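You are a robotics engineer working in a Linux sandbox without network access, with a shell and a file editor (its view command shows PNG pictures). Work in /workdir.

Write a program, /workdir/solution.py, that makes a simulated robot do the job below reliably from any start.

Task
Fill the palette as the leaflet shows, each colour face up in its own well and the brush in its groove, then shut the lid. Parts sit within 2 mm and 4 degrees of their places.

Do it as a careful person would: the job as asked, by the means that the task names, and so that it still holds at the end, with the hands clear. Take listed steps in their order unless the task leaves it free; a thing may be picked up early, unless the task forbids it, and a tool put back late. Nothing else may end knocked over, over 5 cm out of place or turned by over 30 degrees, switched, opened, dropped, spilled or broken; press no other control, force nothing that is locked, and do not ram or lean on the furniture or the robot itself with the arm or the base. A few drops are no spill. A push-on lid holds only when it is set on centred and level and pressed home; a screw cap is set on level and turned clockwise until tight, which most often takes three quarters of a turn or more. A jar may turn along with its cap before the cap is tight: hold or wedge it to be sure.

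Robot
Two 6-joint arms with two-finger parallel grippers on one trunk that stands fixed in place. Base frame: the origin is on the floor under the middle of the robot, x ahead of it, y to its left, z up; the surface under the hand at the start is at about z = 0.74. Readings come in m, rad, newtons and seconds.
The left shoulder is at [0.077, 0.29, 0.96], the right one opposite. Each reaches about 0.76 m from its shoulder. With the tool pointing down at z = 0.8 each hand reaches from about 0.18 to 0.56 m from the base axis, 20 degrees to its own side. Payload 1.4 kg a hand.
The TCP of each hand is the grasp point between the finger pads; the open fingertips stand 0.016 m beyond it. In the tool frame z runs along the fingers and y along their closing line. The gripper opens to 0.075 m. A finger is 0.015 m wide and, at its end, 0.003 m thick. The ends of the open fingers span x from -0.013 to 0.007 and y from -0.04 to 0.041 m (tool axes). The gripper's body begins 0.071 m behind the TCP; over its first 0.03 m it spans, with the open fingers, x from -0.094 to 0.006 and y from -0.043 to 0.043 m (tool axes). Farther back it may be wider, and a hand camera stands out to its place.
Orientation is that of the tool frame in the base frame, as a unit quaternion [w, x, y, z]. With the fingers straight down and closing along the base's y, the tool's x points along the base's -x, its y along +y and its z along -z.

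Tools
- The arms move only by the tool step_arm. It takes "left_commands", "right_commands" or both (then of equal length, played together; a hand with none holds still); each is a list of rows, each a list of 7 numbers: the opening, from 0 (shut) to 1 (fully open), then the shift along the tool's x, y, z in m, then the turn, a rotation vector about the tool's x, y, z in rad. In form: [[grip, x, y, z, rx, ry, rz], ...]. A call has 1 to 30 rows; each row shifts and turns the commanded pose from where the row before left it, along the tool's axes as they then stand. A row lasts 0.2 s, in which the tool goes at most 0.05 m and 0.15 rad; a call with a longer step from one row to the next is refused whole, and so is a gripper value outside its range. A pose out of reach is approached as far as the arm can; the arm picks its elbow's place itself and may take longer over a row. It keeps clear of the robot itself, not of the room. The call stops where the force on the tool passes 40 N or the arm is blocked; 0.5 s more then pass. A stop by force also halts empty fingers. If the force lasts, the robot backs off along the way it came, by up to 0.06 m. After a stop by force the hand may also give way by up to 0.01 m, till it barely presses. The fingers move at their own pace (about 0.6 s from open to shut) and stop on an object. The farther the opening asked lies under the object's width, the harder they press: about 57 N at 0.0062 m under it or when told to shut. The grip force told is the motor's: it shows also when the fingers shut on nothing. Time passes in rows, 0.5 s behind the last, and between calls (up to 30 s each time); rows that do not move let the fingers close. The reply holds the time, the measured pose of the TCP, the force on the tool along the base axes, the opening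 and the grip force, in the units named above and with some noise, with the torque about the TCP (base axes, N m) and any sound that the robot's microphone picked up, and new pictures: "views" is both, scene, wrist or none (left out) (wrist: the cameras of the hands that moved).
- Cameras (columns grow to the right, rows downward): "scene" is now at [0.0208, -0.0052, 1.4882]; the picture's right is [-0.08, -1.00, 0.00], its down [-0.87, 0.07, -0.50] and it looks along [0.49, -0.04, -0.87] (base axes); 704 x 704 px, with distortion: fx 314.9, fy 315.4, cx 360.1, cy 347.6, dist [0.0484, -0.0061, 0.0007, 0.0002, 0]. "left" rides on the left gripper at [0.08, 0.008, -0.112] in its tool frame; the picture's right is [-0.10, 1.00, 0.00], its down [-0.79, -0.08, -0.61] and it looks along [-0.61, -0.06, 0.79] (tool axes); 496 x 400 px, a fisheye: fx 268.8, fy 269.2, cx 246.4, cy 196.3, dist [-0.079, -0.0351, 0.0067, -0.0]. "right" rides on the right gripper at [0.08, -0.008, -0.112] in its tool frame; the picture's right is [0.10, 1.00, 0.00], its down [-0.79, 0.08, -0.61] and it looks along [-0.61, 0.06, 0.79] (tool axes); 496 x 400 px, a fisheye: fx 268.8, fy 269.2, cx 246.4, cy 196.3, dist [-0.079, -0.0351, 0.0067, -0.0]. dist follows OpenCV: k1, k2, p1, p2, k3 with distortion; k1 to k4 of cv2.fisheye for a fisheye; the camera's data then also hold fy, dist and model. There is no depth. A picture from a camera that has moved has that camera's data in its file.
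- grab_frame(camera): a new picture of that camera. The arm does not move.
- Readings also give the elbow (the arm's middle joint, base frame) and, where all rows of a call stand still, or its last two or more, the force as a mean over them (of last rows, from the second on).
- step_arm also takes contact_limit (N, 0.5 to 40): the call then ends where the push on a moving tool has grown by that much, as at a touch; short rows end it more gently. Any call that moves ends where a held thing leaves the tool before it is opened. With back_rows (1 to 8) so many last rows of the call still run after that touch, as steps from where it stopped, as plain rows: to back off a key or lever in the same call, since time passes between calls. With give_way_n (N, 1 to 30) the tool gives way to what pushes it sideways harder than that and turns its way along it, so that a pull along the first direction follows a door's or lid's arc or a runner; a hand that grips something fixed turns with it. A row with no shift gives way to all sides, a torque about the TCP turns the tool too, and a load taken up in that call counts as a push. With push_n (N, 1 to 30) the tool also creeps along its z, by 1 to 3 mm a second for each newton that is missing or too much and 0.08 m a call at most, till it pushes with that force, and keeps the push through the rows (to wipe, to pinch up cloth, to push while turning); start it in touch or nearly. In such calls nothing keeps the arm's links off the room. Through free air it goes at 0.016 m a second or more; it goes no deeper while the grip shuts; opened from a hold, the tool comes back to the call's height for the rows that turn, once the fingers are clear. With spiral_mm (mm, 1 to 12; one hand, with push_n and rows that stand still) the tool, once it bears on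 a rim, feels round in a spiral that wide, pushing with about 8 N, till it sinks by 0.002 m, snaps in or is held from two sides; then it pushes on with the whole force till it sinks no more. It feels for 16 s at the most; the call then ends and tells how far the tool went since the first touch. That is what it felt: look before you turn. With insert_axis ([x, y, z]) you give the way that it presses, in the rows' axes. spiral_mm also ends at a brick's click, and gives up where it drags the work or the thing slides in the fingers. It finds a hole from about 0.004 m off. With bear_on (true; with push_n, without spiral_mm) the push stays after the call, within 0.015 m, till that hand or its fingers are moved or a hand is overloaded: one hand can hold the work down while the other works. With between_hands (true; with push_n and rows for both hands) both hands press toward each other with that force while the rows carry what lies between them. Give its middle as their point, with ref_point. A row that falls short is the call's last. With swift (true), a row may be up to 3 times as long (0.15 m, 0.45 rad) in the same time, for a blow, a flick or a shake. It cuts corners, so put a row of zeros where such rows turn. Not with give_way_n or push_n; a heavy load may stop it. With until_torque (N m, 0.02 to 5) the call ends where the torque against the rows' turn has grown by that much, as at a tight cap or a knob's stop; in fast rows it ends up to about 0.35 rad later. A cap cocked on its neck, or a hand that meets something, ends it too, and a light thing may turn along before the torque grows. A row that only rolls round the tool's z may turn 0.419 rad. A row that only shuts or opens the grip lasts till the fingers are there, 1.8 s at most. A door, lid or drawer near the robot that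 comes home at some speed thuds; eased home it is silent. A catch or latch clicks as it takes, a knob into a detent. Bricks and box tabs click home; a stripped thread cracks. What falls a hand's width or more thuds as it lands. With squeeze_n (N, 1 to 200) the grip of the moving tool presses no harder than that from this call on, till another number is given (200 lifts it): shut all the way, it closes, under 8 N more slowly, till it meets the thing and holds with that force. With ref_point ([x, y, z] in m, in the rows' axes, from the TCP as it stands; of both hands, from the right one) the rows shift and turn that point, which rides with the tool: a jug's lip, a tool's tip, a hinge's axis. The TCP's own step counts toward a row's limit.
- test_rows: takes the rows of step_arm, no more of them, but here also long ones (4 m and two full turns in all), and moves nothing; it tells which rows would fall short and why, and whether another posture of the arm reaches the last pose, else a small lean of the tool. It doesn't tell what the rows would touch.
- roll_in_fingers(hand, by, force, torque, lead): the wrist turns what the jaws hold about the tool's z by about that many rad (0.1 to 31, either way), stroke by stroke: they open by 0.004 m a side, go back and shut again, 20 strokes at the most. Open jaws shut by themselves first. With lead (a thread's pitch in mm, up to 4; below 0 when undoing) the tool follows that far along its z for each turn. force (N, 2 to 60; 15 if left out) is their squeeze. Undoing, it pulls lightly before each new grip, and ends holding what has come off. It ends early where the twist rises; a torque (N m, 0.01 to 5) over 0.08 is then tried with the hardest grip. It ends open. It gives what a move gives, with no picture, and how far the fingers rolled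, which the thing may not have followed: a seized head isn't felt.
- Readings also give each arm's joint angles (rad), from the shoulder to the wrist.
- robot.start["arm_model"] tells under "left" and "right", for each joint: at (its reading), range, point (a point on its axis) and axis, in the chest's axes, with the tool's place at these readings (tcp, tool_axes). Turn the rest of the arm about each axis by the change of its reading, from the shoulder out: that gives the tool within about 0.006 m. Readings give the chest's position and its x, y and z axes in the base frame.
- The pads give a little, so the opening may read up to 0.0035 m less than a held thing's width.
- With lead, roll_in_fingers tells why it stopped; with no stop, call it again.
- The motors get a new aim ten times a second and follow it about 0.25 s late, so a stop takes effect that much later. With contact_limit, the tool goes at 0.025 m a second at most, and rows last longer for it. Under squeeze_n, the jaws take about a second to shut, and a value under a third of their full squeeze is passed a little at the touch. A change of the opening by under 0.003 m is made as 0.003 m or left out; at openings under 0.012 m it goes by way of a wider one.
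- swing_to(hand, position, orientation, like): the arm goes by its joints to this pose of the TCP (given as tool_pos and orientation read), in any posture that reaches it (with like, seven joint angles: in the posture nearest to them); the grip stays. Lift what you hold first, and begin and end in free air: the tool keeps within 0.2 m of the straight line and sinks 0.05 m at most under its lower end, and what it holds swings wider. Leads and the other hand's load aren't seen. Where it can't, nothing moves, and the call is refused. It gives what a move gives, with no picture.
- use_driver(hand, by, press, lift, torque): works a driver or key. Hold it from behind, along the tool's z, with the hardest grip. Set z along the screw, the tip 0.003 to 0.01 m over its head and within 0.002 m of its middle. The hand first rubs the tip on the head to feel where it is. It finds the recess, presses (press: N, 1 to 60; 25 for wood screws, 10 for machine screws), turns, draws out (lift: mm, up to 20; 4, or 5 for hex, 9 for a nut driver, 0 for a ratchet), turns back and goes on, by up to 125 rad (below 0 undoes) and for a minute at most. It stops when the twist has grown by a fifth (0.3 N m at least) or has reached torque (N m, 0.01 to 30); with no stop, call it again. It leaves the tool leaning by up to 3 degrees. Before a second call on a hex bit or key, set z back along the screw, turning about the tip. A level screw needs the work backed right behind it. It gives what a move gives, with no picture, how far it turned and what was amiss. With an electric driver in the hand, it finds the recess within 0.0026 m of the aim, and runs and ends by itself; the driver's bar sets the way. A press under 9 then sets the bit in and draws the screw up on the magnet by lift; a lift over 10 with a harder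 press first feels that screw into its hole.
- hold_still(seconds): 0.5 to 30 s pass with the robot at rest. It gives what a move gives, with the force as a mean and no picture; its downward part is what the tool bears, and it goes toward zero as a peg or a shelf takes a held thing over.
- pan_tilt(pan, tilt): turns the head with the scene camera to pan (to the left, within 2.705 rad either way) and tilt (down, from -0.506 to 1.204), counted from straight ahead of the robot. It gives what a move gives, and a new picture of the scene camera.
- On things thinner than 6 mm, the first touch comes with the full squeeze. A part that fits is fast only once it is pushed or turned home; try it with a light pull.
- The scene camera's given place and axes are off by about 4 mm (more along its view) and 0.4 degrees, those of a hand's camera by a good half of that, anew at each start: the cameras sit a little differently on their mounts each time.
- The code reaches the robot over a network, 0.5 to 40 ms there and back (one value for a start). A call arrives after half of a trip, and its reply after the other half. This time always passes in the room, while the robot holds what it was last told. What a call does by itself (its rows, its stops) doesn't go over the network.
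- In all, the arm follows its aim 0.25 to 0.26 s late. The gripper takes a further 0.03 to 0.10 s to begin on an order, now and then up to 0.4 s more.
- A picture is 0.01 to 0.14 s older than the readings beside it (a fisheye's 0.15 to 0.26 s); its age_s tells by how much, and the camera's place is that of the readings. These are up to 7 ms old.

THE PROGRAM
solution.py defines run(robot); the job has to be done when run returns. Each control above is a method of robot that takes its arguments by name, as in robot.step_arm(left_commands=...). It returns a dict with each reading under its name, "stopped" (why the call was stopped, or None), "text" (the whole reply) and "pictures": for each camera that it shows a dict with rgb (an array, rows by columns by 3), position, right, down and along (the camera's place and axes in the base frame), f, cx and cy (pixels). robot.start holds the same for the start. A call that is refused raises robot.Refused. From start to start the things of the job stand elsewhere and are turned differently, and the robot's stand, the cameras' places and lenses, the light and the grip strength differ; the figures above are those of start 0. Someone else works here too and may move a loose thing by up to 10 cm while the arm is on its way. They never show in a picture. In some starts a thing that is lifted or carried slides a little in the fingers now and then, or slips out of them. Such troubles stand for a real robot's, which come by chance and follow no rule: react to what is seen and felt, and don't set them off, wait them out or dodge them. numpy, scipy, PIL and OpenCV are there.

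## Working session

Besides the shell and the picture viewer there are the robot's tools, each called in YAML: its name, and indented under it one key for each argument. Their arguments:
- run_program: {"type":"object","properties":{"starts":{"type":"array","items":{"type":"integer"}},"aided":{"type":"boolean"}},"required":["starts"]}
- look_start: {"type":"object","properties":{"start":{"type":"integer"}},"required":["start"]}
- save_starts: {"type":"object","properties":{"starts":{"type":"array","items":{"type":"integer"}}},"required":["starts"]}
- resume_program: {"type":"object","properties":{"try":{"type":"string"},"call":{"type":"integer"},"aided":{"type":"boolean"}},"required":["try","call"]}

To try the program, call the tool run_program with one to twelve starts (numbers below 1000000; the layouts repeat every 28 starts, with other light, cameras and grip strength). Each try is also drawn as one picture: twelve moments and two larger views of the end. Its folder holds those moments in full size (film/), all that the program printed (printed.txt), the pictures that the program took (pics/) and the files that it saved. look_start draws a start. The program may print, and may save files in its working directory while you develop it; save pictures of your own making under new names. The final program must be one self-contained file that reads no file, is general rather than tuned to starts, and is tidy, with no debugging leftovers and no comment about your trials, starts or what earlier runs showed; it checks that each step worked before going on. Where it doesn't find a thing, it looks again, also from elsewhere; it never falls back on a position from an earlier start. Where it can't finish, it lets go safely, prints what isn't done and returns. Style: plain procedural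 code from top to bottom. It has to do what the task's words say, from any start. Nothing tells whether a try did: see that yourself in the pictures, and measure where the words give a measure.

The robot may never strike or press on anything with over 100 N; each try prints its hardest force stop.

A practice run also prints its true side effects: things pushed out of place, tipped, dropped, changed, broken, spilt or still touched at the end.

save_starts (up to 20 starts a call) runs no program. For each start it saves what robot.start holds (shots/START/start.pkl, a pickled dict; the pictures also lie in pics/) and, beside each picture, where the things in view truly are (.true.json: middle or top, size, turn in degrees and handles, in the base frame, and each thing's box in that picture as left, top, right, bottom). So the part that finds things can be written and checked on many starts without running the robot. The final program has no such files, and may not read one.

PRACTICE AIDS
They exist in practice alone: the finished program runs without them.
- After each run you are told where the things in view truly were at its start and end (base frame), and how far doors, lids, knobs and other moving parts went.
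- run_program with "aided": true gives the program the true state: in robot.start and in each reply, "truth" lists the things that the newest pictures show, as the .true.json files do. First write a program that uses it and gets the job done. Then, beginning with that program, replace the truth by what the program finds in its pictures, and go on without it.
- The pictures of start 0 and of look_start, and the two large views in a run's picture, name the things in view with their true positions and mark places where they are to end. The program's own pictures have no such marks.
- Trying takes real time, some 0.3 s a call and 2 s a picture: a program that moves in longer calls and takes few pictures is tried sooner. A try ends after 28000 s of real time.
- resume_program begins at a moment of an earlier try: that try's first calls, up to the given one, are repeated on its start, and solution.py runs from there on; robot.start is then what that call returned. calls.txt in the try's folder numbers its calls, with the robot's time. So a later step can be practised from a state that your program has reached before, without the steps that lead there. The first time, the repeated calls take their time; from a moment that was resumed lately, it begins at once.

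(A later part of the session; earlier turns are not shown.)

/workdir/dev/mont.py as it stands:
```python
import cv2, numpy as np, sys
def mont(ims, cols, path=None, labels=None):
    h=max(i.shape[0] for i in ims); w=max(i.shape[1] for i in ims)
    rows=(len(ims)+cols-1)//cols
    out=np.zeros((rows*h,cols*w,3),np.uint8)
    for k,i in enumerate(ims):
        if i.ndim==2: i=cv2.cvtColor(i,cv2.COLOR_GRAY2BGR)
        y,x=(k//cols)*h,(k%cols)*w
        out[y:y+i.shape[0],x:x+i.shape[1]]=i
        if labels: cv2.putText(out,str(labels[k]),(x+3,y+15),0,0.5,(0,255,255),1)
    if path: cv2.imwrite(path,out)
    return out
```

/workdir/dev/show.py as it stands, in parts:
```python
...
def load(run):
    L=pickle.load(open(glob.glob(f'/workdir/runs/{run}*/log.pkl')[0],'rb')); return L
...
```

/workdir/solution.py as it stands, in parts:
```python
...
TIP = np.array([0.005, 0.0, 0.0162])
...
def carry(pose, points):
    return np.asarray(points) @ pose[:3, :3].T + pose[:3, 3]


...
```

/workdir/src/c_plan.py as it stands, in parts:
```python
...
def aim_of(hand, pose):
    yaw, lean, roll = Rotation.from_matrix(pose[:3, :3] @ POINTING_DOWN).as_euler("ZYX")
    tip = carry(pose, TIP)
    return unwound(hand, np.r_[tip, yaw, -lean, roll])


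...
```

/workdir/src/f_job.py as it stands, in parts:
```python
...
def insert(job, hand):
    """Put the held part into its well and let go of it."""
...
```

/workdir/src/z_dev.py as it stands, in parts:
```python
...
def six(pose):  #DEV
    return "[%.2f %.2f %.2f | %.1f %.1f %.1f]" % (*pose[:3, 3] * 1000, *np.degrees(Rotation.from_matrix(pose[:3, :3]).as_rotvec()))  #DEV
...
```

run_program:
  starts: [41,39,53,72]
  aided: true

```text
start 41: the program ran to its end; ended at 187 s after 137 calls; force stops 0; side effects: none; picture: runs/020_start41/film.png
truly, at the start (base frame, m): palette case middle [0.587, -0.06, 0.745], turned 176.0 degrees; round colour pan middle [0.48, 0.247, 0.748], turned -93.0 degrees; round colour pan middle [0.537, -0.34, 0.748], turned -85.0 degrees; round colour pan middle [0.544, 0.176, 0.748], turned -93.0 degrees; round colour pan middle [0.473, 0.112, 0.748], turned -93.0 degrees; round colour pan middle [0.477, 0.18, 0.748], turned -93.0 degrees; round colour pan middle [0.548, 0.244, 0.748], turned -93.0 degrees; round colour pan middle [0.519, -0.265, 0.748], turned -16.0 degrees; round colour pan middle [0.541, 0.109, 0.748], turned -93.0 degrees; oblong powder pan middle [0.478, -0.449, 0.748], turned -85.0 degrees; oblong powder pan middle [0.545, -0.428, 0.748], turned -85.0 degrees; double-ended brush middle [0.465, -0.322, 0.756], turned -85.0 degrees; palette lid middle [0.58, -0.151, 0.81], turned to 108.7 degrees (shut 0.0, open 108.0); pan and brush tray middle [0.505, -0.361, 0.748], turned -85.0 degrees; face cloth middle [0.546, 0.416, 0.758], its own corners [[0.644, 0.504, 0.756], [0.455, 0.505, 0.747], [0.446, 0.353, 0.747], [0.644, 0.326, 0.751]], 39% lying open; face cloth tray middle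 [0.545, 0.415, 0.76], turned -90.0 degrees
truly, at the end (base frame, m): palette case middle [0.5, -0.028, 0.745], turned -172.0 degrees; round colour pan middle [0.48, 0.247, 0.748], turned -93.0 degrees; round colour pan middle [0.537, -0.34, 0.748], turned -85.0 degrees; round colour pan middle [0.545, 0.176, 0.748], turned -93.0 degrees; round colour pan middle [0.324, 0.115, 0.744], turned -109.0 degrees; round colour pan middle [0.477, 0.179, 0.748], turned -93.0 degrees; round colour pan middle [0.548, 0.244, 0.748], turned -93.0 degrees; round colour pan middle [0.519, -0.265, 0.748], turned -16.0 degrees; round colour pan middle [0.541, 0.109, 0.748], turned -93.0 degrees; oblong powder pan middle [0.478, -0.449, 0.748], turned -85.0 degrees; oblong powder pan middle [0.545, -0.428, 0.748], turned -85.0 degrees; double-ended brush middle [0.465, -0.322, 0.756], turned -85.0 degrees; pressed pan tray middle [0.511, 0.178, 0.745], turned -93.0 degrees; palette lid middle [0.512, -0.12, 0.81], turned to 110.0 degrees (shut 0.0, open 108.0); pan and brush tray middle [0.505, -0.361, 0.748], turned -85.0 degrees; face cloth tray middle [0.545, 0.415, 0.76], turned -90.0 degrees
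truly, parts that move: palette lid turns from 0 (shut) to 108 (open) degrees: 108.7 at the start, 108.7 to 110 on the way, 110 at the end
Not done: purple, red, orange, pink, brown, blue, teal, green, yellow, cream, brush, shutting the lid

start 39: the program ran to its end; ended at 1133 s after 933 calls; force stops 0; side effects: none; picture: runs/020_start39/film.png
truly, at the start (base frame, m): palette case middle [0.541, 0.064, 0.745], turned -41.0 degrees; round colour pan middle [0.431, 0.414, 0.748], turned -95.0 degrees; round colour pan middle [0.504, -0.187, 0.748], turned -90.0 degrees; round colour pan middle [0.492, 0.34, 0.748], turned -95.0 degrees; round colour pan middle [0.418, 0.279, 0.748], turned -95.0 degrees; round colour pan middle [0.424, 0.347, 0.748], turned -95.0 degrees; round colour pan middle [0.499, 0.408, 0.748], turned -95.0 degrees; round colour pan middle [0.504, -0.12, 0.748], turned -90.0 degrees; round colour pan middle [0.486, 0.272, 0.748], turned -95.0 degrees; oblong powder pan middle [0.435, -0.29, 0.748], turned -90.0 degrees; oblong powder pan middle [0.504, -0.275, 0.748], turned -90.0 degrees; double-ended brush middle [0.434, -0.162, 0.756], turned -90.0 degrees; pressed pan tray middle [0.458, 0.343, 0.745], turned -95.0 degrees; pan and brush tray middle [0.47, -0.205, 0.748], turned -90.0 degrees; palette lid middle [0.601, 0.133, 0.81], turned to 108.7 degrees (shut 0.0, open 108.0); face cloth middle [0.496, 0.566, 0.758], its own corners [[0.594, 0.654, 0.756], [0.405, 0.655, 0.747], [0.396, 0.503, 0.747], [0.594, 0.476, 0.751]], 39% lying open
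truly, at the end (base frame, m): palette case middle [0.502, 0.062, 0.745], turned -42.0 degrees; round colour pan middle [0.458, 0.149, 0.75], turned -159.0 degrees; round colour pan middle [0.487, 0.122, 0.75], turned -173.0 degrees; round colour pan middle [0.517, 0.095, 0.75], turned 101.0 degrees; round colour pan middle [0.547, 0.068, 0.75], turned -158.0 degrees; round colour pan middle [0.431, 0.12, 0.75], turned -143.0 degrees; round colour pan middle [0.461, 0.093, 0.75], turned 158.0 degrees; round colour pan middle [0.49, 0.066, 0.75], turned -173.0 degrees; round colour pan middle [0.52, 0.038, 0.75], turned 81.0 degrees; oblong powder pan middle [0.283, 0.079, 0.744], turned 91.0 degrees; oblong powder pan middle [0.56, 0.003, 0.75], turned -43.0 degrees; double-ended brush middle [0.434, -0.162, 0.756], turned -90.0 degrees; pressed pan tray middle [0.458, 0.343, 0.745], turned -95.0 degrees; face cloth middle [0.496, 0.566, 0.758], its own corners [[0.594, 0.654, 0.756], [0.405, 0.655, 0.747], [0.396, 0.503, 0.747], [0.594, 0.476, 0.751]], 39% lying open; face cloth tray middle [0.495, 0.565, 0.76], turned -90.0 degrees; pan and brush tray middle [0.47, -0.205, 0.748], turned -90.0 degrees
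truly, parts that move: palette lid turns from 0 (shut) to 108 (open) degrees: 108.7 at the start, 108.7 to 110 on the way, 110 at the end
Not done: cream, brush, shutting the lid

start 53: the program ran to its end; ended at 1008 s after 824 calls; force stops 0; side effects: none; picture: runs/020_start53/film.png
truly, at the start (base frame, m): palette case middle [0.536, -0.03, 0.745], turned -60.0 degrees; round colour pan middle [0.436, 0.298, 0.748], turned -90.0 degrees; round colour pan middle [0.49, -0.297, 0.748], turned -93.0 degrees; round colour pan middle [0.504, 0.23, 0.748], turned -90.0 degrees; round colour pan middle [0.436, 0.162, 0.748], turned -90.0 degrees; round colour pan middle [0.436, 0.23, 0.748], turned -90.0 degrees; round colour pan middle [0.504, 0.298, 0.748], turned -90.0 degrees; round colour pan middle [0.493, -0.23, 0.748], turned -93.0 degrees; round colour pan middle [0.504, 0.162, 0.748], turned -90.0 degrees; oblong powder pan middle [0.416, -0.397, 0.748], turned -93.0 degrees; oblong powder pan middle [0.486, -0.385, 0.748], turned -93.0 degrees; double-ended brush middle [0.421, -0.269, 0.756], turned -93.0 degrees; pan and brush tray middle [0.455, -0.314, 0.748], turned -93.0 degrees; palette lid middle [0.615, 0.016, 0.81], turned to 108.7 degrees (shut 0.0, open 108.0); face cloth middle [0.496, 0.466, 0.758], its own corners [[0.594, 0.554, 0.756], [0.405, 0.555, 0.747], [0.396, 0.403, 0.747], [0.594, 0.376, 0.751]], 39% lying open; face cloth tray middle [0.495, 0.465, 0.76], turned -90.0 degrees
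truly, at the end (base frame, m): palette case middle [0.537, -0.031, 0.745], turned -60.0 degrees; round colour pan middle [0.52, 0.066, 0.75], turned 141.0 degrees; round colour pan middle [0.541, 0.031, 0.75], turned -64.0 degrees; round colour pan middle [0.561, -0.003, 0.75], turned 87.0 degrees; round colour pan middle [0.582, -0.038, 0.75], turned -113.0 degrees; round colour pan middle [0.486, 0.046, 0.75], turned -130.0 degrees; round colour pan middle [0.506, 0.01, 0.75], turned 177.0 degrees; round colour pan middle [0.527, -0.024, 0.75], turned -13.0 degrees; round colour pan middle [0.547, -0.059, 0.75], turned -129.0 degrees; oblong powder pan middle [0.417, -0.397, 0.748], turned -93.0 degrees; oblong powder pan middle [0.309, -0.081, 0.744], turned -87.0 degrees; double-ended brush middle [0.421, -0.269, 0.756], turned -93.0 degrees; pan and brush tray middle [0.456, -0.314, 0.748], turned -93.0 degrees; face cloth middle [0.496, 0.466, 0.758], its own corners [[0.594, 0.554, 0.756], [0.405, 0.555, 0.747], [0.396, 0.403, 0.747], [0.594, 0.376, 0.751]], 39% lying open; face cloth tray middle [0.495, 0.465, 0.76], turned -90.0 degrees; palette lid middle [0.617, 0.016, 0.81], turned to 110.0 degrees (shut 0.0, open 108.0)
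truly, parts that move: palette lid turns from 0 (shut) to 108 (open) degrees: 108.7 at the start, 108.7 to 110 on the way, 110 at the end
Not done: yellow, cream, brush, shutting the lid

start 72: the program ran to its end; ended at 954 s after 787 calls; force stops 0; side effects: none; picture: runs/020_start72/film.png
truly, at the start (base frame, m): palette case middle [0.428, 0.06, 0.745], turned 9.0 degrees; round colour pan middle [0.434, 0.389, 0.748], turned -88.0 degrees; round colour pan middle [0.49, -0.179, 0.748], turned -83.0 degrees; round colour pan middle [0.504, 0.323, 0.748], turned -88.0 degrees; round colour pan middle [0.438, 0.253, 0.748], turned -88.0 degrees; round colour pan middle [0.436, 0.321, 0.748], turned -88.0 degrees; round colour pan middle [0.502, 0.391, 0.748], turned -88.0 degrees; round colour pan middle [0.482, -0.113, 0.748], turned -83.0 degrees; round colour pan middle [0.506, 0.255, 0.748], turned -88.0 degrees; oblong powder pan middle [0.435, -0.29, 0.748], turned -83.0 degrees; oblong powder pan middle [0.501, -0.266, 0.748], turned -83.0 degrees; double-ended brush middle [0.417, -0.163, 0.756], turned -83.0 degrees; palette lid middle [0.414, 0.15, 0.81], turned to 108.7 degrees (shut 0.0, open 108.0); pressed pan tray middle [0.47, 0.322, 0.745], turned -88.0 degrees; pan and brush tray middle [0.459, -0.201, 0.748], turned -83.0 degrees; face cloth middle [0.496, 0.566, 0.758], its own corners [[0.594, 0.654, 0.756], [0.405, 0.655, 0.747], [0.396, 0.503, 0.747], [0.594, 0.476, 0.751]], 39% lying open
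truly, at the end (base frame, m): palette case middle [0.427, 0.059, 0.745], turned 9.0 degrees; round colour pan middle [0.331, 0.078, 0.75], turned -143.0 degrees; round colour pan middle [0.372, 0.085, 0.75], turned 168.0 degrees; round colour pan middle [0.41, 0.092, 0.75], turned 111.0 degrees; round colour pan middle [0.45, 0.098, 0.75], turned 168.0 degrees; round colour pan middle [0.338, 0.039, 0.75], turned -123.0 degrees; round colour pan middle [0.377, 0.045, 0.75], turned -174.0 degrees; round colour pan middle [0.417, 0.053, 0.75], turned 157.0 degrees; round colour pan middle [0.456, 0.058, 0.75], turned -101.0 degrees; oblong powder pan middle [0.503, 0.106, 0.75], turned 9.0 degrees; oblong powder pan middle [0.51, 0.067, 0.75], turned 9.0 degrees; double-ended brush middle [0.436, 0.018, 0.751], turned -170.0 degrees; pressed pan tray middle [0.47, 0.322, 0.745], turned -88.0 degrees; face cloth middle [0.496, 0.566, 0.758], its own corners [[0.594, 0.654, 0.756], [0.405, 0.655, 0.747], [0.396, 0.503, 0.747], [0.594, 0.476, 0.751]], 39% lying open; face cloth tray middle [0.495, 0.565, 0.76], turned -90.0 degrees; pan and brush tray middle [0.458, -0.201, 0.748], turned -83.0 degrees
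truly, parts that move: palette lid turns from 0 (shut) to 108 (open) degrees: 108.7 at the start, -0 to 110 on the way, -0 at the end
```

```bash
cd /workdir && cut -c1-200 runs/020_start41/dev.txt | head -50; echo; tail -32 runs/020_start39/dev.txt | cut -c1-170
```

```text
#1 case at [ 0.579 -0.059] 176.0
#2 mount left [0.06 0.85 -3.85 | -0.0 0.0 0.0] 0.79
#3 mount left [0.15 0.92 -4.31 | -0.0 0.0 0.0] 0.94
#4 mount left [0.13 0.97 -4.29 | -0.0 0.0 0.0] 0.99
#5 mount right [-0.30 -1.31 1.01 | 0.0 0.0 -0.0] 0.92
#6 mount right [-0.29 -1.46 1.14 | 0.0 0.0 -0.0] 0.95
#7 mount right [-0.34 -1.45 1.09 | 0.0 0.0 -0.0] 0.97
#7 PULL right 0.47738796781586024 [80.89 -4.14 16.82 | 178.9 6.0 -15.7]
#8    ! 72.0 right stopped in row 3 (right hand): the arm was blocked (hand on something outside); the commanded pose is now the measured one []
#9 head case 0.16
#9 case at [ 0.491 -0.027] -172.0
#9 head purple 0.94 [0.466 0.114]
#9 == purple left turn 0.0 lean 30  [5.4 0.  3.8]
#10 spot purple 0.96
#10 skew [7.20 -16.94 7.61 | -4.9 -2.1 0.0] aim [0.47 0.11 0.79 0.17 0.52 0.  ]
#12 touch [-1.85 1.72 0.62 | -0.1 0.2 0.0] F 6.1 cmd [-3.  -5.3 -5.1]
#13 round [-5.   3.6 -3.4] [4, 10]
#14 round [-0.1 -0.  -0.6] [10, 10]
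#15 shut 0.0303 [1.04 -0.13 3.07 | -0.3 -0.7 -0.0] range 3.0
#16 spot case 0.46
#16 case skew [-1.67 13.84 11.07 | 5.1 -0.2 0.8] 0.86 aim [ 0.47 -0.06  0.78 -1.54  0.5   0.22] cost 3.9
#16 TOO DEEP
#16 set down at [0.306 0.104] [ 0.31  0.1   0.74 -0.01  0.53  0.01]
#18 head purple 0.10 [0.301 0.114]
#19 head purple 0.11 [0.297 0.11 ]
#20 head purple 0.10 None
#21 head purple 0.12 [0.305 0.12 ]
#21 no plan
#22 head purple 0.10 [0.293 0.118]
#23 head purple 0.11 [0.301 0.112]
#24 head purple 0.10 None
#25 head purple 0.12 [0.305 0.12 ]
#25 no plan
#26 head purple 0.10 [0.299 0.116]
#27 head purple 0.10 [0.295 0.11 ]
#28 head purple 0.10 None
#29 head purple 0.12 [0.305 0.12 ]
#29 no plan
#30 head purple 0.10 [0.301 0.118]
#31 head purple 0.10 [0.299 0.11 ]
#32 head purple 0.10 None
#33 head purple 0.12 [0.305 0.118]
#33 no plan
#34 head purple 0.10 [0.297 0.116]
#35 head purple 0.10 None
#36 head purple 0.10 None
#37 head purple 0.12 [0.305 0.12 ]
#37 no plan
#38 head purple 0.10 [0.295 0.116]
#39 head purple 0.10 [0.299 0.11 ]

#167 skew [13.15 -7.20 8.91 | -0.7 -0.3 2.3] aim [ 0.3   0.12  0.79  2.75 -0.    0.  ]
#169 touch [2.11 1.03 -6.98 | -1.1 -0.3 -0.3] F 2.7 cmd [-1.3 -0.2 -6.3]
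#170 round [-0.4 -0.1 -0.3] [4, 6]
#171 shut 0.029 [0.62 0.07 0.23 | -0.4 -0.7 0.1] range -7.0
#171 set down at [0.31  0.004] [ 0.31  0.    0.74 -0.   -0.01  0.01]
#173 head cream 0.78 [ 0.322 -0.005]
#173 == cream left turn 0.0 lean 30  [9.9 0.4 7.2]
#174 spot cream 0.63
#174 skew [-6.32 1.62 0.31 | 1.0 1.6 0.4] aim [ 0.32 -0.    0.79 -0.    0.52  0.  ]
#175 head cream 0.79 [ 0.322 -0.005]
#175 == cream left turn 0.0 lean 5 stop [11.4  0.5  7.2]
#176 spot cream 0.79
#176 skew [-7.61 2.10 -0.51 | 0.2 0.1 -0.2] aim [ 0.32 -0.    0.79  0.   -0.09  0.  ]
#178 touch [0.07 -0.09 0.76 | 0.4 0.3 0.4] F 3.4 cmd [ 2.1 -0.1 -5.1]
#179 round [ 0.3 -1.3  1.7] [5, 10]
#180 round [0.1 0.3 0.5] [10, 4]
#181 shut 0.029 [0.22 -0.02 -0.41 | -0.4 -0.1 0.1] range 0.4
#181 set down at [0.29  0.136] [ 0.29  0.14  0.74 -0.   -0.09  0.01]
#183 head cream 1.02 [0.295 0.13 ]
#183 == cream left turn 0.0 lean 30  [11.7  1.3  7.2]
#185 head cream 1.02 [0.295 0.13 ]
#185 == cream right turn 1.6 lean 10 stop [13.1  1.3  7.2]
#186 spot cream 0.89
#186 skew [-14.80 10.68 4.71 | 5.8 -0.4 -0.5] aim [0.3  0.13 0.79 1.57 0.17 0.  ]
#188 touch [0.41 -1.01 -0.72 | -0.4 0.4 0.2] F 3.2 cmd [-2.5 -1.3 -8.6]
#189 round [-1.1  0.3  1.4] [6, 10]
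#190 round [-0.3 -0.1  0.7] [10, 2]
#191 shut 0.0467 [-0.08 0.07 -1.73 | -0.5 -0.6 -0.3] range -1.9
#191 set down at [ 0.322 -0.004] [ 0.32 -0.    0.75  0.    0.18  0.01]
#193 head cream 0.76 [ 0.332 -0.014]
#193 == cream left turn 0.0 lean 30  [10.5  1.7  7.2]
#194 spot cream 0.33
```

```bash
cd /workdir && grep -n "" runs/020_start53/dev.txt | sed -n '/== yellow/,$p' | cut -d: -f2- | cut -c1-150 | head -50; tail -14 runs/020_start72/dev.txt | cut -c1-260
```

```text
#137 == yellow right turn 1.6 lean 20  [1.8 0.  1.1]
#138 spot yellow 0.98
#138 skew [-2.00 -8.13 -4.98 | -3.2 0.1 -4.1] aim [ 0.49 -0.38  0.79 -0.    0.35 -0.  ]
#140 touch [0.85 -1.86 1.58 | 0.1 0.4 0.0] F 4.3 cmd [-0.7 -1.  -7.9]
#141 round [ 1.2 -0.8  0.1] [6, 5]
#142 shut 0.0469 [-0.05 0.45 -0.46 | 0.4 -0.0 -0.8] range 4.2
#143 case skew [-2.94 -5.77 -1.40 | -1.9 1.4 -1.2] 0.99 aim [ 0.57 -0.11  0.79  0.47  0.39  0.13] cost 1.3
#147 hover (0.08, 0.11) [3.19 2.90 6.33 | 7.0 -4.6 0.5] tip 7.1 range 0.5 share 0.98 room 44 F 0.5 [3, 2, 2]
#147       (2.7 2.4 2.4|-1 -1 -7) (3.1 2.9 2.5|-2 -2 -9) (2.9 2.1 2.4|-3 -3 -9) (2.8 2.0 2.2|-5 -4 -9) (2.8 1.8 2.4|-7 -5 -10) (2.6 1.4 2.3|-8 -6 -9) 
#148 down [-0.63 -0.58 2.00 | 0.2 -1.7 1.1] tip 5.7 range 1.0 share 0.97 room 36 F 3.2 TRUTH [ 1. -1.  4.] tilt 2
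#148 entry infeasible
#148 set down at [0.314 0.024] [0.31 0.02 0.74 0.02 0.29 0.02]
#150 head yellow 1.06 [0.32  0.028]
#150 == yellow right turn 1.6 lean 25  [3.8 0.6 1.2]
#151 spot yellow 0.94
#151 skew [5.47 -4.78 -4.43 | -1.5 -0.6 1.1] aim [ 0.32  0.03  0.79 -0.    0.44  0.  ]
#153 touch [-0.09 -2.27 1.85 | -0.3 0.4 -0.1] F 6.1 cmd [-0.6 -1.3 -7.8]
#154 round [ 0.4  0.6 -0.8] [5, 3]
#155 shut 0.0469 [-0.52 -0.39 1.47 | 0.4 1.2 2.1] range 1.4
#156 case skew [-0.44 -5.70 -2.00 | -1.7 1.5 -1.3] 1.00 aim [ 0.58 -0.11  0.78  0.41  0.47  0.13] cost 1.1
#158 hover (0.08, 0.11) [2.68 3.48 4.37 | 5.4 -6.6 -1.6] tip 3.9 range 2.5 share 0.97 room 58 F -0.2 [3, 3, 4]
#158       (3.4 2.3 2.7|-1 0 -6) (3.3 2.6 2.3|-1 0 -8) (3.4 2.4 2.4|-1 1 -9) (3.2 2.0 1.9|-3 -0 -9) (3.2 1.8 2.7|-5 -1 -10) (2.8 1.7 2.2|-6 -2 -9) (2.
#159 down [-2.02 -0.19 0.71 | 0.1 1.2 0.3] tip 2.4 range 1.9 share 0.96 room 46 F 2.2 TRUTH [ 0. -1.  2.] tilt 2
#160 case skew [-0.58 -5.18 -1.48 | -1.7 1.6 -1.4] 1.00 aim [ 0.58 -0.11  0.78  0.46  0.47  0.17] cost 1.1
#162 hover (0.08, 0.11) [2.48 3.77 4.86 | 5.8 -6.6 -0.4] tip 4.4 range 2.5 share 0.98 room 58 F 0.9 [6, 5, 5]
#162       (3.8 2.7 2.3|-2 2 -5) (3.8 2.7 1.9|-2 2 -6) (4.1 2.2 2.5|-3 3 -9) (3.8 2.2 2.0|-5 2 -7) (3.3 1.7 1.3|-6 2 -7) (3.3 1.4 1.7|-8 1 -8) (2.6 0.
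#163 down [-1.90 -0.10 0.33 | -0.0 0.2 -1.2] tip 2.1 range 1.8 share 0.96 room 49 F 1.1 TRUTH [-0. -1.  2.] tilt 1
#164 case skew [-0.30 -5.81 -1.24 | -1.9 1.4 -1.5] 1.00 aim [ 0.58 -0.1   0.78  0.46  0.47  0.17] cost 1.1
#166 hover (0.08, 0.11) [1.91 1.65 4.78 | 5.8 -6.3 -1.0] tip 4.0 range 1.1 share 0.98 room 59 F -0.3 [6, 5, 5]
#166       (3.5 2.4 2.7|-1 2 -7) (3.6 2.3 2.6|-1 3 -9) (3.5 1.3 2.4|-3 3 -10) (3.5 1.4 2.6|-5 2 -10) (2.8 -0.1 2.2|-7 2 -10) (2.7 -0.5 2.0|-8 0 -10) (
#167 down [1.25 -1.56 1.62 | 0.8 -0.4 -0.0] tip 2.9 range 2.4 share 0.97 room 46 F 2.4 TRUTH [1. 1. 5.] tilt 2
#167 set down at [ 0.31  -0.084] [ 0.31 -0.08  0.74  0.02  0.41  0.02]
#169 head yellow 0.17 [ 0.303 -0.08 ]
#170 head yellow 0.16 [ 0.301 -0.08 ]
#171 head yellow 0.18 [ 0.305 -0.078]
#172 head yellow 0.22 [ 0.305 -0.08 ]
#172 no plan
#173 head yellow 0.17 [ 0.303 -0.08 ]
#174 head yellow 0.19 [ 0.301 -0.08 ]
#175 head yellow 0.20 [ 0.305 -0.078]
#176 head yellow 0.25 [ 0.305 -0.08 ]
#176 no plan
#177 head yellow 0.19 [ 0.303 -0.08 ]
#178 head yellow 0.17 [ 0.303 -0.08 ]
#179 head yellow 0.19 [ 0.305 -0.078]
#180 head yellow 0.21 [ 0.307 -0.08 ]
#180 no plan
#181 head yellow 0.18 [ 0.303 -0.08 ]
#182 head yellow 0.18 [ 0.301 -0.078]
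#183 head yellow 0.22 [ 0.305 -0.078]
#155 head brush 0.89 [ 0.422 -0.16 ]
#155 == brush right turn 0.0 lean 5  [3.9 3.5 0.1]
#156 spot brush 0.96
#156 skew [3.99 2.70 1.08 | 0.0 -1.3 1.4] aim [ 0.42 -0.16  0.8   1.7   0.09  0.  ]
#158 round [ 0.1 -0.2  0.3] [5, 4]
#159 shut 0.0085 [-1.59 -0.09 1.56 | -0.2 -0.2 -0.4] range -1.6
#160 case skew [-7.40 3.45 5.26 | 2.6 -0.8 2.1] 0.96 aim [0.44 0.03 0.79 0.19 0.18 0.06] cost 0.5
#162 hover (0.09, 0) [4.12 -0.28 10.32 | 0.0 -5.2 0.2] tip 12.2 range 0.1 share 0.96 room 85 F 0.9 [4, 3, 2]
#162 floor (3.2 -0.6 -3.1|-2 2 -13) [-4.  -3.8  6.4]
#162       (3.5 -1.2 -2.2|-1 2 -5) (3.1 -0.0 -2.4|-3 1 -5) (2.9 0.5 -2.1|-5 1 -5) (2.5 0.4 -2.1|-7 1 -5) (2.5 0.4 -1.7|-9 1 -5) (2.3 0.6 -1.8|-11 0 -6) (2.2 0.5 -1.8|-12 -0 -6) (2.1 0.7 -1.5|-14 -1 -7) TRUTH [ 2. -1.  4.] tilt 14
#164 seated? brush 0.92 [[1.4, -1.1], [1.4, -0.4]] eye [  10. -141.  126.] 0.96 TRUTH [ 2. -1.  0.] tilt 15
#166 lid left 0 [ 0.41  0.21  0.85 -0.32  0.35  0.  ]
#167    ! 946.6 left None ['heard: click']
#167 pressed [-2.5  2.2 12.7] heard: click
```

```bash
cd /workdir && python dev/show.py 020_start41 "[8,18]" 1 && cp view/a.png view/b.png && python - <<'E'
import sys; sys.path.insert(0,'dev')
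from show import *
L=load('020_start41'); on=False
for e in L:
    if e['kind']=='view' and e['n']==8: on=True
    if e['kind']=='view' and e['n']==9: break
    if on and e['kind']=='case': print('case',six(e['pose']),e['share'])
    if on and e['kind']=='call':
        t=e['truth']; t=t['things'] if isinstance(t,dict) else t; c=[x for x in (t or []) if x['name']=='palette case']
        print('%.0f'%e['t'],(carry(e['read'],TIP)*1000).round(1),((e['cmd']-e['read'])[:3,3]*1000).round(),e['F'],(c[0]['centre'],c[0]['yaw']) if c else '')
E
```

```text
case [583.74 -60.82 746.65 | 3.2 -1.4 174.8] 0.9532019704433498
44 [500.1 -48.  771.9] [ 1. -1. -4.] [ 9.5  2.9 -0.8] ([0.527, -0.038, 0.746], -176.0)
44 [500.5 -49.7 767.4] [ 1. -0. -3.] [-3.5 -1.4  1.5] ([0.5, -0.028, 0.745], -172.0)
45 [501.1 -49.8 764.4] [ 1.  0. -3.] [-1.1 -0.4  1. ] ([0.5, -0.028, 0.745], -172.0)
46 [501.4 -48.  760.9] [ 1. -2. -2.] [-10.9  -5.2   1. ] ([0.5, -0.028, 0.745], -172.0)
46 [502.3 -49.1 759.9] [-0. -1. -3.] [-2.2 -0.5  0.4] ([0.5, -0.028, 0.745], -172.0)
47 [502.6 -48.5 759.9] [-1. -2. -3.] [3.3 1.9 1. ] ([0.5, -0.028, 0.745], -172.0)
48 [501.2 -50.2 756.2] [-0. -1. -1.] [ 9.9  5.4 -1.5] ([0.5, -0.028, 0.745], -172.0)
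49 [500.2 -49.9 756.3] [ 1. -1.  1.] [ 6.7  3.8 -0.3] ([0.5, -0.028, 0.745], -172.0)
50 [499.9 -51.  756.2] [2. 1. 3.] [-1.  -0.7 -0.7] ([0.5, -0.028, 0.745], -172.0)
50 [502.5 -49.4 760.9] [ 0.  0. -1.] [-4.7 -2.3 -0.3] ([0.5, -0.028, 0.745], -172.0)
51 [502.7 -49.  753.4] [-0. -0. -3.] [-8.6 -5.   0.8] ([0.5, -0.028, 0.745], -172.0)
52 [502.8 -49.  751.8] [-1. -0. -4.] [1.7 2.2 1.6] ([0.5, -0.028, 0.745], -172.0)
52 [502.8 -49.  751.2] [-2. -1. -7.] [-5.  -2.5  2.8] ([0.5, -0.028, 0.745], -172.0)
53 [502.9 -49.2 751.4] [ -3.  -1. -10.] [6.5 4.  4.3] ([0.5, -0.028, 0.745], -172.0)
54 [503.  -48.9 751.5] [ -4.  -1. -13.] [4.5 2.7 3.7] ([0.5, -0.028, 0.745], -172.0)
55 [502.8 -49.2 751. ] [ -4.  -1. -15.] [0.8 0.7 5. ] ([0.5, -0.028, 0.745], -172.0)
55 [502.7 -48.9 751. ] [ -5.  -2. -17.] [1.9 1.  6. ] ([0.5, -0.028, 0.745], -172.0)
56 [502.4 -48.3 751.1] [ -5.  -2. -20.] [2.9 2.4 7.3] ([0.5, -0.028, 0.745], -172.0)
57 [502.4 -48.5 751. ] [ -6.  -3. -23.] [2.2 1.8 6.4] ([0.5, -0.028, 0.745], -172.0)
58 [502.7 -48.8 751.1] [ -7.  -3. -25.] [6.8 4.1 7.3] ([0.5, -0.028, 0.745], -172.0)
58 [501.5 -47.4 750.9] [-13.  -5. -28.] [7.1 3.5 7.5] ([0.5, -0.028, 0.745], -172.0)
59 [500.9 -47.2 750.4] [-15.  -6. -30.] [ 6.4  2.  10.6] ([0.5, -0.028, 0.745], -172.0)
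60 [500.8 -47.3 750.4] [-18.  -7. -32.] [ 4.4  1.7 10.5] ([0.5, -0.028, 0.745], -172.0)
61 [500.7 -47.1 750.3] [-20.  -8. -35.] [ 3.3  0.8 11. ] ([0.5, -0.028, 0.745], -172.0)
62 [499.3 -47.1 749.8] [-31. -10. -37.] [-0.5 -3.3  8.2] ([0.5, -0.028, 0.745], -172.0)
62 [499.6 -47.  750. ] [-34. -11. -39.] [4.6 0.1 9.6] ([0.5, -0.028, 0.745], -172.0)
63 [499.7 -46.8 750. ] [-37. -13. -41.] [ 7.   2.1 11.3] ([0.5, -0.028, 0.745], -172.0)
64 [499.5 -46.9 749.8] [-40. -14. -42.] [ 8.6  1.2 11.9] ([0.5, -0.028, 0.745], -172.0)
65 [497.1 -47.8 749.2] [-56. -15. -44.] [-0.9 -2.3 10.4] ([0.5, -0.028, 0.745], -172.0)
66 [497.1 -47.8 749.3] [-59. -15. -46.] [ 3.8 -1.4 12.5] ([0.5, -0.028, 0.745], -172.0)
66 [497.  -47.7 749.2] [-61. -17. -47.] [ 5.6 -0.6 12.1] ([0.5, -0.028, 0.745], -172.0)
67 [497.  -47.5 748.8] [-64. -18. -48.] [ 6.7 -0.4 13.6] ([0.5, -0.028, 0.745], -172.0)
68 [495.8 -47.6 748.6] [-86. -19. -50.] [ 4.6 -2.8 13.1] ([0.5, -0.028, 0.745], -172.0)
69 [495.4 -47.9 748.4] [-88. -19. -51.] [ 9.5 -2.  13.6] ([0.5, -0.028, 0.745], -172.0)
70 [494.6 -48.2 747.7] [-90. -20. -51.] [ 9.4 -2.  13.9] ([0.5, -0.028, 0.745], -172.0)
70 [493.8 -48.5 747. ] [-92. -20. -51.] [10.4 -0.6 13.6] ([0.5, -0.028, 0.745], -172.0)
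72 [505.3 -44.5 751.7] [-130.  -24.  -57.] [1.9 1.4 0.3] ([0.5, -0.028, 0.745], -172.0)
74 [492.6 -50.3 778.1] [12.  5. 10.] [-7.2 -4.1 -0.5] ([0.5, -0.028, 0.745], -172.0)
78 [ 249.5 -456.3  940.1] [ -0.   6. -10.] [-1.   2.4 -0.8] ([0.5, -0.028, 0.745], -172.0)
```

View /workdir/view/b.png

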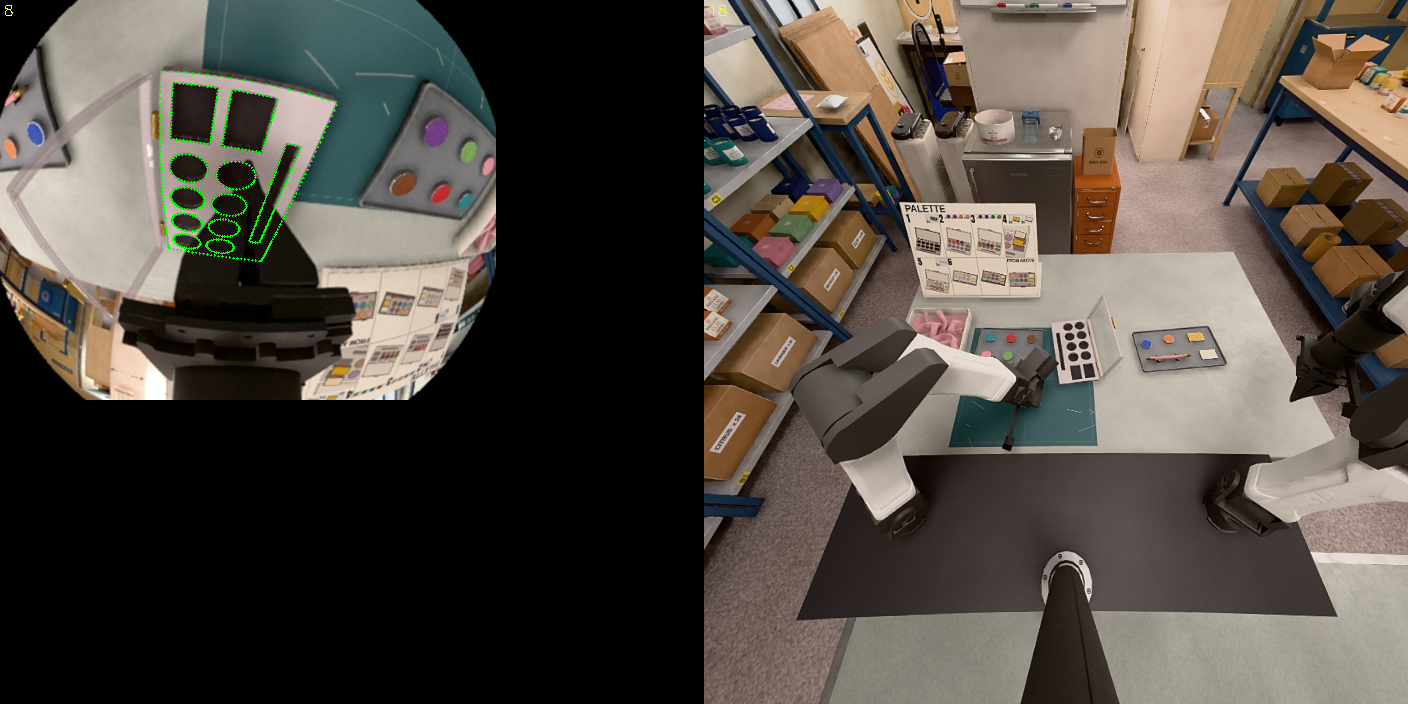

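```bash
cd /workdir && python - <<'E'
import sys; sys.path.insert(0,'dev')
from show import *
for run,a,b in (('020_start41',17,23),('020_start53',168,174)):
  L=load(run); on=False
  for e in L:
    if e['kind']=='view' and e['n']==a: on=True
    if e['kind']=='view' and e['n']==b: break
    if on and e['kind']=='route': print('route',e['route'].round(2).tolist())
    if on and e['kind']=='call':
        print('%.0f'%e['t'],e['hand'],(carry(e['read'],TIP)*1000).round(1),((e['cmd']-e['read'])[:3,3]*1000).round(),e['stopped'],[l[:250] for l in e['text'].split('\n') if 'reach' in l or 'short' in l])
E
```

```text
route [[0.32, 0.1, 0.77, -0.12, 0.52, 0.04], [0.25, 0.45, 0.93, 0.5, -0.0, 0.0]]
130 left [316.5  96.2 770.6] [-58. 356. 159.] None ["left hand out of reach, approached as far as the arm can: row 1 (row 1: the arm would meet the robot's body; short by 0.03 m and 0.07 rad)"]
route [[0.32, 0.1, 0.77, -0.12, 0.52, 0.04], [0.25, 0.45, 0.93, 0.5, -0.0, 0.0]]
137 left [316.4  96.2 770.6] [-58. 356. 159.] None ["left hand out of reach, approached as far as the arm can: row 1 (row 1: the arm would meet the robot's body; short by 0.031 m and 0.07 rad)"]
route [[0.31, -0.08, 0.75, 0.02, 0.41, 0.01], [0.25, -0.45, 0.93, -0.5, -0.0, 0.0]]
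924 right [307.8 -85.1 752.3] [ -52. -367.  177.] None ["right hand out of reach, approached as far as the arm can: row 1 (row 1: the arm would meet the robot's body; short by 0.029 m and 0.052 rad)"]
route [[0.31, -0.09, 0.75, 0.03, 0.41, 0.01], [0.25, -0.45, 0.93, -0.5, -0.0, 0.0]]
936 right [308.5 -85.6 753.3] [ -52. -367.  176.] None ["right hand out of reach, approached as far as the arm can: row 1 (row 1: the arm would meet the robot's body; short by 0.028 m and 0.052 rad)"]
```

```bash
cd /workdir && python - <<'E'
import sys; sys.path.insert(0,'dev')
from show import *
import collections
for run,a,b in (('020_start41',16,17),('020_start53',167,168)):
  L=load(run); on=False
  for e in L:
    if e['kind']=='view' and e['n']==a: on=True
    if e['kind']=='view' and e['n']==b: break
    if on and e['kind']=='call':
        print('%.0f'%e['t'],e['hand'],(carry(e['read'],TIP)*1000).round(1),((e['cmd']-e['read'])[:3,3]*1000).round(),e['stopped'],[l[55:200] for l in e['text'].split('\n') if 'reach' in l or 'short' in l])
for run in sorted(glob.glob('runs/01[5-9]*')+glob.glob('runs/020*')):
  L=load(run[5:]); n=0
  for e in L:
    if e['kind']=='view': n=e['n']
    if e['kind']=='call' and 'out of reach' in e['text']:
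        a=aim_of(SimpleNamespace(shoulder=[0.06,0.3 if e['hand']=='left' else -.3]),e['read'])
        print(run[5:],n,e['hand'],a.round(2),[l[l.find('('):][:120] for l in e['text'].split('\n') if 'reach' in l])
E
```

```text
126 left [316.6  96.1 770.9] [-12.   8.   7.] None ["n: row 14 (row 14: the arm would meet the robot's body; short by 0.017 m and 0.105 rad)"]
126 left [316.6  96.2 770.6] [ -0.  -0. -24.] None ["n: row 1 (row 1: the arm would meet the robot's body; short by 0.003 m and 0.0 rad)"]
127 left [316.6  96.2 770.6] [0. 0. 0.] None []
129 left [316.5  96.2 770.6] [0. 0. 0.] None []
129 left [316.5  96.2 770.6] [ 0. -0. 36.] None ["n: row 1 (row 1: the arm would meet the robot's body; short by 0.005 m and 0.0 rad)"]
908 right [ 570.8 -108.7  778.5] [ 4.  1. 10.] None []
911 right [309.5 -83.9 775.1] [ 0. -0.  4.] None []
913 right [309.1 -83.7 755.4] [ 1. -0. -1.] None []
914 right [308.4 -83.9 753.2] [ 2. -0. -1.] None []
915 right [309.  -83.3 749.9] [ 1. -1. -1.] None []
916 right [309.  -83.3 747.1] [ 1. -1. -1.] None []
917 right [308.2 -84.1 744. ] [ 2. -0. -1.] None []
918 right [308.7 -83.3 741.1] [ 1. -1. -1.] None []
919 right [309.6 -84.1 741.3] [ 0. -0. -4.] None []
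920 right [309.1 -83.6 741. ] [ 1. -1. -7.] None []
920 right [309.3 -83.7 741.2] [ 0. -0. -4.] None []
922 right [309.4 -83.5 740.9] [ 0. -0. -3.] None []
923 right [308.  -84.9 752.2] [ 1.  1. 25.] None ["an: row 4 (row 4: the arm would meet the robot's body; short by 0.006 m and 0.0 rad)"]
018_start23 141 right [ 0.31 -0.07  0.78 -0.    0.43  0.01] ["(row 4: the arm would meet the robot's body; short by 0.004 m and 0.0 rad)"]
019_start25 18 right [ 0.31 -0.    0.79 -0.18  0.52 -0.  ] ["(row 1: the arm would meet the robot's body; short by 0.006 m and 0.0 rad)"]
019_start25 40 right [ 0.3  -0.    0.79 -0.35  0.52 -0.  ] ["(row 1: the arm would meet the robot's body; short by 0.006 m and 0.0 rad)"]
019_start25 135 left [ 0.3  -0.09  0.77  0.    0.36 -0.03] ["(row 1: the arm would meet the robot's body; short by 0.004 m and 0.0 rad)"]
019_start51 217 right [0.32 0.12 0.78 0.02 0.53 0.  ] ["(row 15: the arm would meet the robot's body; short by 0.022 m and 0.035 rad)"]
019_start51 226 right [0.31 0.   0.77 0.05 0.44 0.  ] ["(row 13: the arm would meet the robot's body; short by 0.02 m and 0.052 rad)"]
019_start51 226 right [0.31 0.   0.77 0.05 0.44 0.  ] ["(row 1: the arm would meet the robot's body; short by 0.004 m and 0.0 rad)"]
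020_start39 149 left [ 0.55  0.    0.77 -0.74  0.37 -0.02] ["(row 3: the arm can't take that pose from this posture; short by 0.007 m and 0.0 rad)"]
020_start39 153 left [ 0.56  0.    0.76 -0.76  0.4  -0.01] ["(row 1: the arm can't take that pose from this posture; short by 0.005 m and 0.052 rad)"]
020_start39 165 left [ 0.3   0.13  0.79 -0.39  0.52  0.  ] ["(row 1: the arm would meet the robot's body; short by 0.003 m and 0.0 rad)"]
020_start39 174 left [ 0.32 -0.    0.77 -0.    0.51  0.02] ["(row 1: the arm would meet the robot's body; short by 0.003 m and 0.0 rad)"]
020_start39 183 left [0.29 0.14 0.79 0.01 0.5  0.  ] ["(row 12: the arm would meet the robot's body; short by 0.008 m and 0.017 rad)"]
020_start41 16 left [ 0.32  0.1   0.77 -0.12  0.52  0.04] ["(row 14: the arm would meet the robot's body; short by 0.017 m and 0.105 rad)"]
020_start41 16 left [ 0.32  0.1   0.77 -0.12  0.52  0.04] ["(row 1: the arm would meet the robot's body; short by 0.003 m and 0.0 rad)"]
020_start41 16 left [ 0.32  0.1   0.77 -0.12  0.52  0.04] ["(row 1: the arm would meet the robot's body; short by 0.005 m and 0.0 rad)"]
020_start41 17 left [ 0.32  0.1   0.77 -0.12  0.52  0.04] ["(row 1: the arm would meet the robot's body; short by 0.03 m and 0.07 rad)"]
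020_start41 21 left [ 0.32  0.1   0.77 -0.12  0.52  0.04] ["(row 1: the arm would meet the robot's body; short by 0.031 m and 0.07 rad)"]
020_start41 25 left [ 0.32  0.1   0.77 -0.12  0.52  0.04] ["(row 1: the arm would meet the robot's body; short by 0.03 m and 0.07 rad)"]
020_start41 29 left [ 0.32  0.1   0.77 -0.12  0.52  0.04] ["(row 1: the arm would meet the robot's body; short by 0.028 m and 0.07 rad)"]
020_start41 33 left [ 0.32  0.1   0.77 -0.12  0.52  0.04] ["(row 1: the arm would meet the robot's body; short by 0.03 m and 0.07 rad)"]
020_start41 37 left [ 0.32  0.1   0.77 -0.12  0.52  0.04] ["(row 1: the arm would meet the robot's body; short by 0.031 m and 0.07 rad)"]
020_start41 41 left [ 0.32  0.1   0.77 -0.12  0.52  0.04] ["(row 1: the arm would meet the robot's body; short by 0.029 m and 0.07 rad)"]
020_start41 45 left [ 0.32  0.1   0.77 -0.12  0.52  0.04] ["(row 1: the arm would meet the robot's body; short by 0.03 m and 0.07 rad)"]
020_start41 49 left [ 0.32  0.1   0.77 -0.12  0.52  0.04] ["(row 1: the arm would meet the robot's body; short by 0.029 m and 0.07 rad)"]
020_start41 49 left [ 0.32  0.1   0.77 -0.12  0.52  0.04] ["(row 1: the arm would meet the robot's body; short by 0.029 m and 0.07 rad)"]
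020_start53 14 right [ 0.32  0.02  0.78  0.02  0.52 -0.  ] ["(row 14: the arm would meet the robot's body; short by 0.01 m and 0.017 rad)"]
020_start53 36 right [0.32 0.02 0.79 0.   0.52 0.  ] ["(row 2: the arm would meet the robot's body; short by 0.009 m and 0.0 rad)"]
020_start53 148 right [ 0.57 -0.11  0.76  0.53  0.25  0.04] ["(row 4: the arm can't take that pose from this posture; short by 0.008 m and 0.0 rad)"]
020_start53 167 right [ 0.31 -0.08  0.75  0.02  0.41  0.01] ["(row 4: the arm would meet the robot's body; short by 0.006 m and 0.0 rad)"]
020_start53 168 right [ 0.31 -0.09  0.75  0.03  0.41  0.01] ["(row 1: the arm would meet the robot's body; short by 0.029 m and 0.052 rad)"]
020_start53 172 right [ 0.31 -0.09  0.75  0.02  0.41  0.01] ["(row 1: the arm would meet the robot's body; short by 0.028 m and 0.052 rad)"]
020_start53 176 right [ 0.31 -0.08  0.75  0.02  0.41  0.01] ["(row 1: the arm would meet the robot's body; short by 0.03 m and 0.052 rad)"]
020_start53 180 right [ 0.31 -0.08  0.75  0.02  0.41  0.01] ["(row 1: the arm would meet the robot's body; short by 0.029 m and 0.052 rad)"]
020_start53 184 right [ 0.31 -0.08  0.75  0.02  0.41  0.01] ["(row 1: the arm would meet the robot's body; short by 0.029 m and 0.052 rad)"]
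020_start53 188 right [ 0.31 -0.08  0.75  0.02  0.41  0.01] ["(row 1: the arm would meet the robot's body; short by 0.029 m and 0.052 rad)"]
020_start53 192 right [ 0.31 -0.08  0.75  0.02  0.41  0.01] ["(row 1: the arm would meet the robot's body; short by 0.029 m and 0.052 rad)"]
020_start53 196 right [ 0.31 -0.08  0.75  0.02  0.41  0.01] ["(row 1: the arm would meet the robot's body; short by 0.03 m and 0.052 rad)"]
020_start53 196 right [ 0.31 -0.08  0.75  0.02  0.41  0.01] ["(row 1: the arm would meet the robot's body; short by 0.028 m and 0.052 rad)"]
020_start72 13 left [ 0.21  0.28  0.79 -1.35 -0.07  0.17] ["(row 17: the arm would meet the robot's body; short by 0.007 m and 0.035 rad)"]
```

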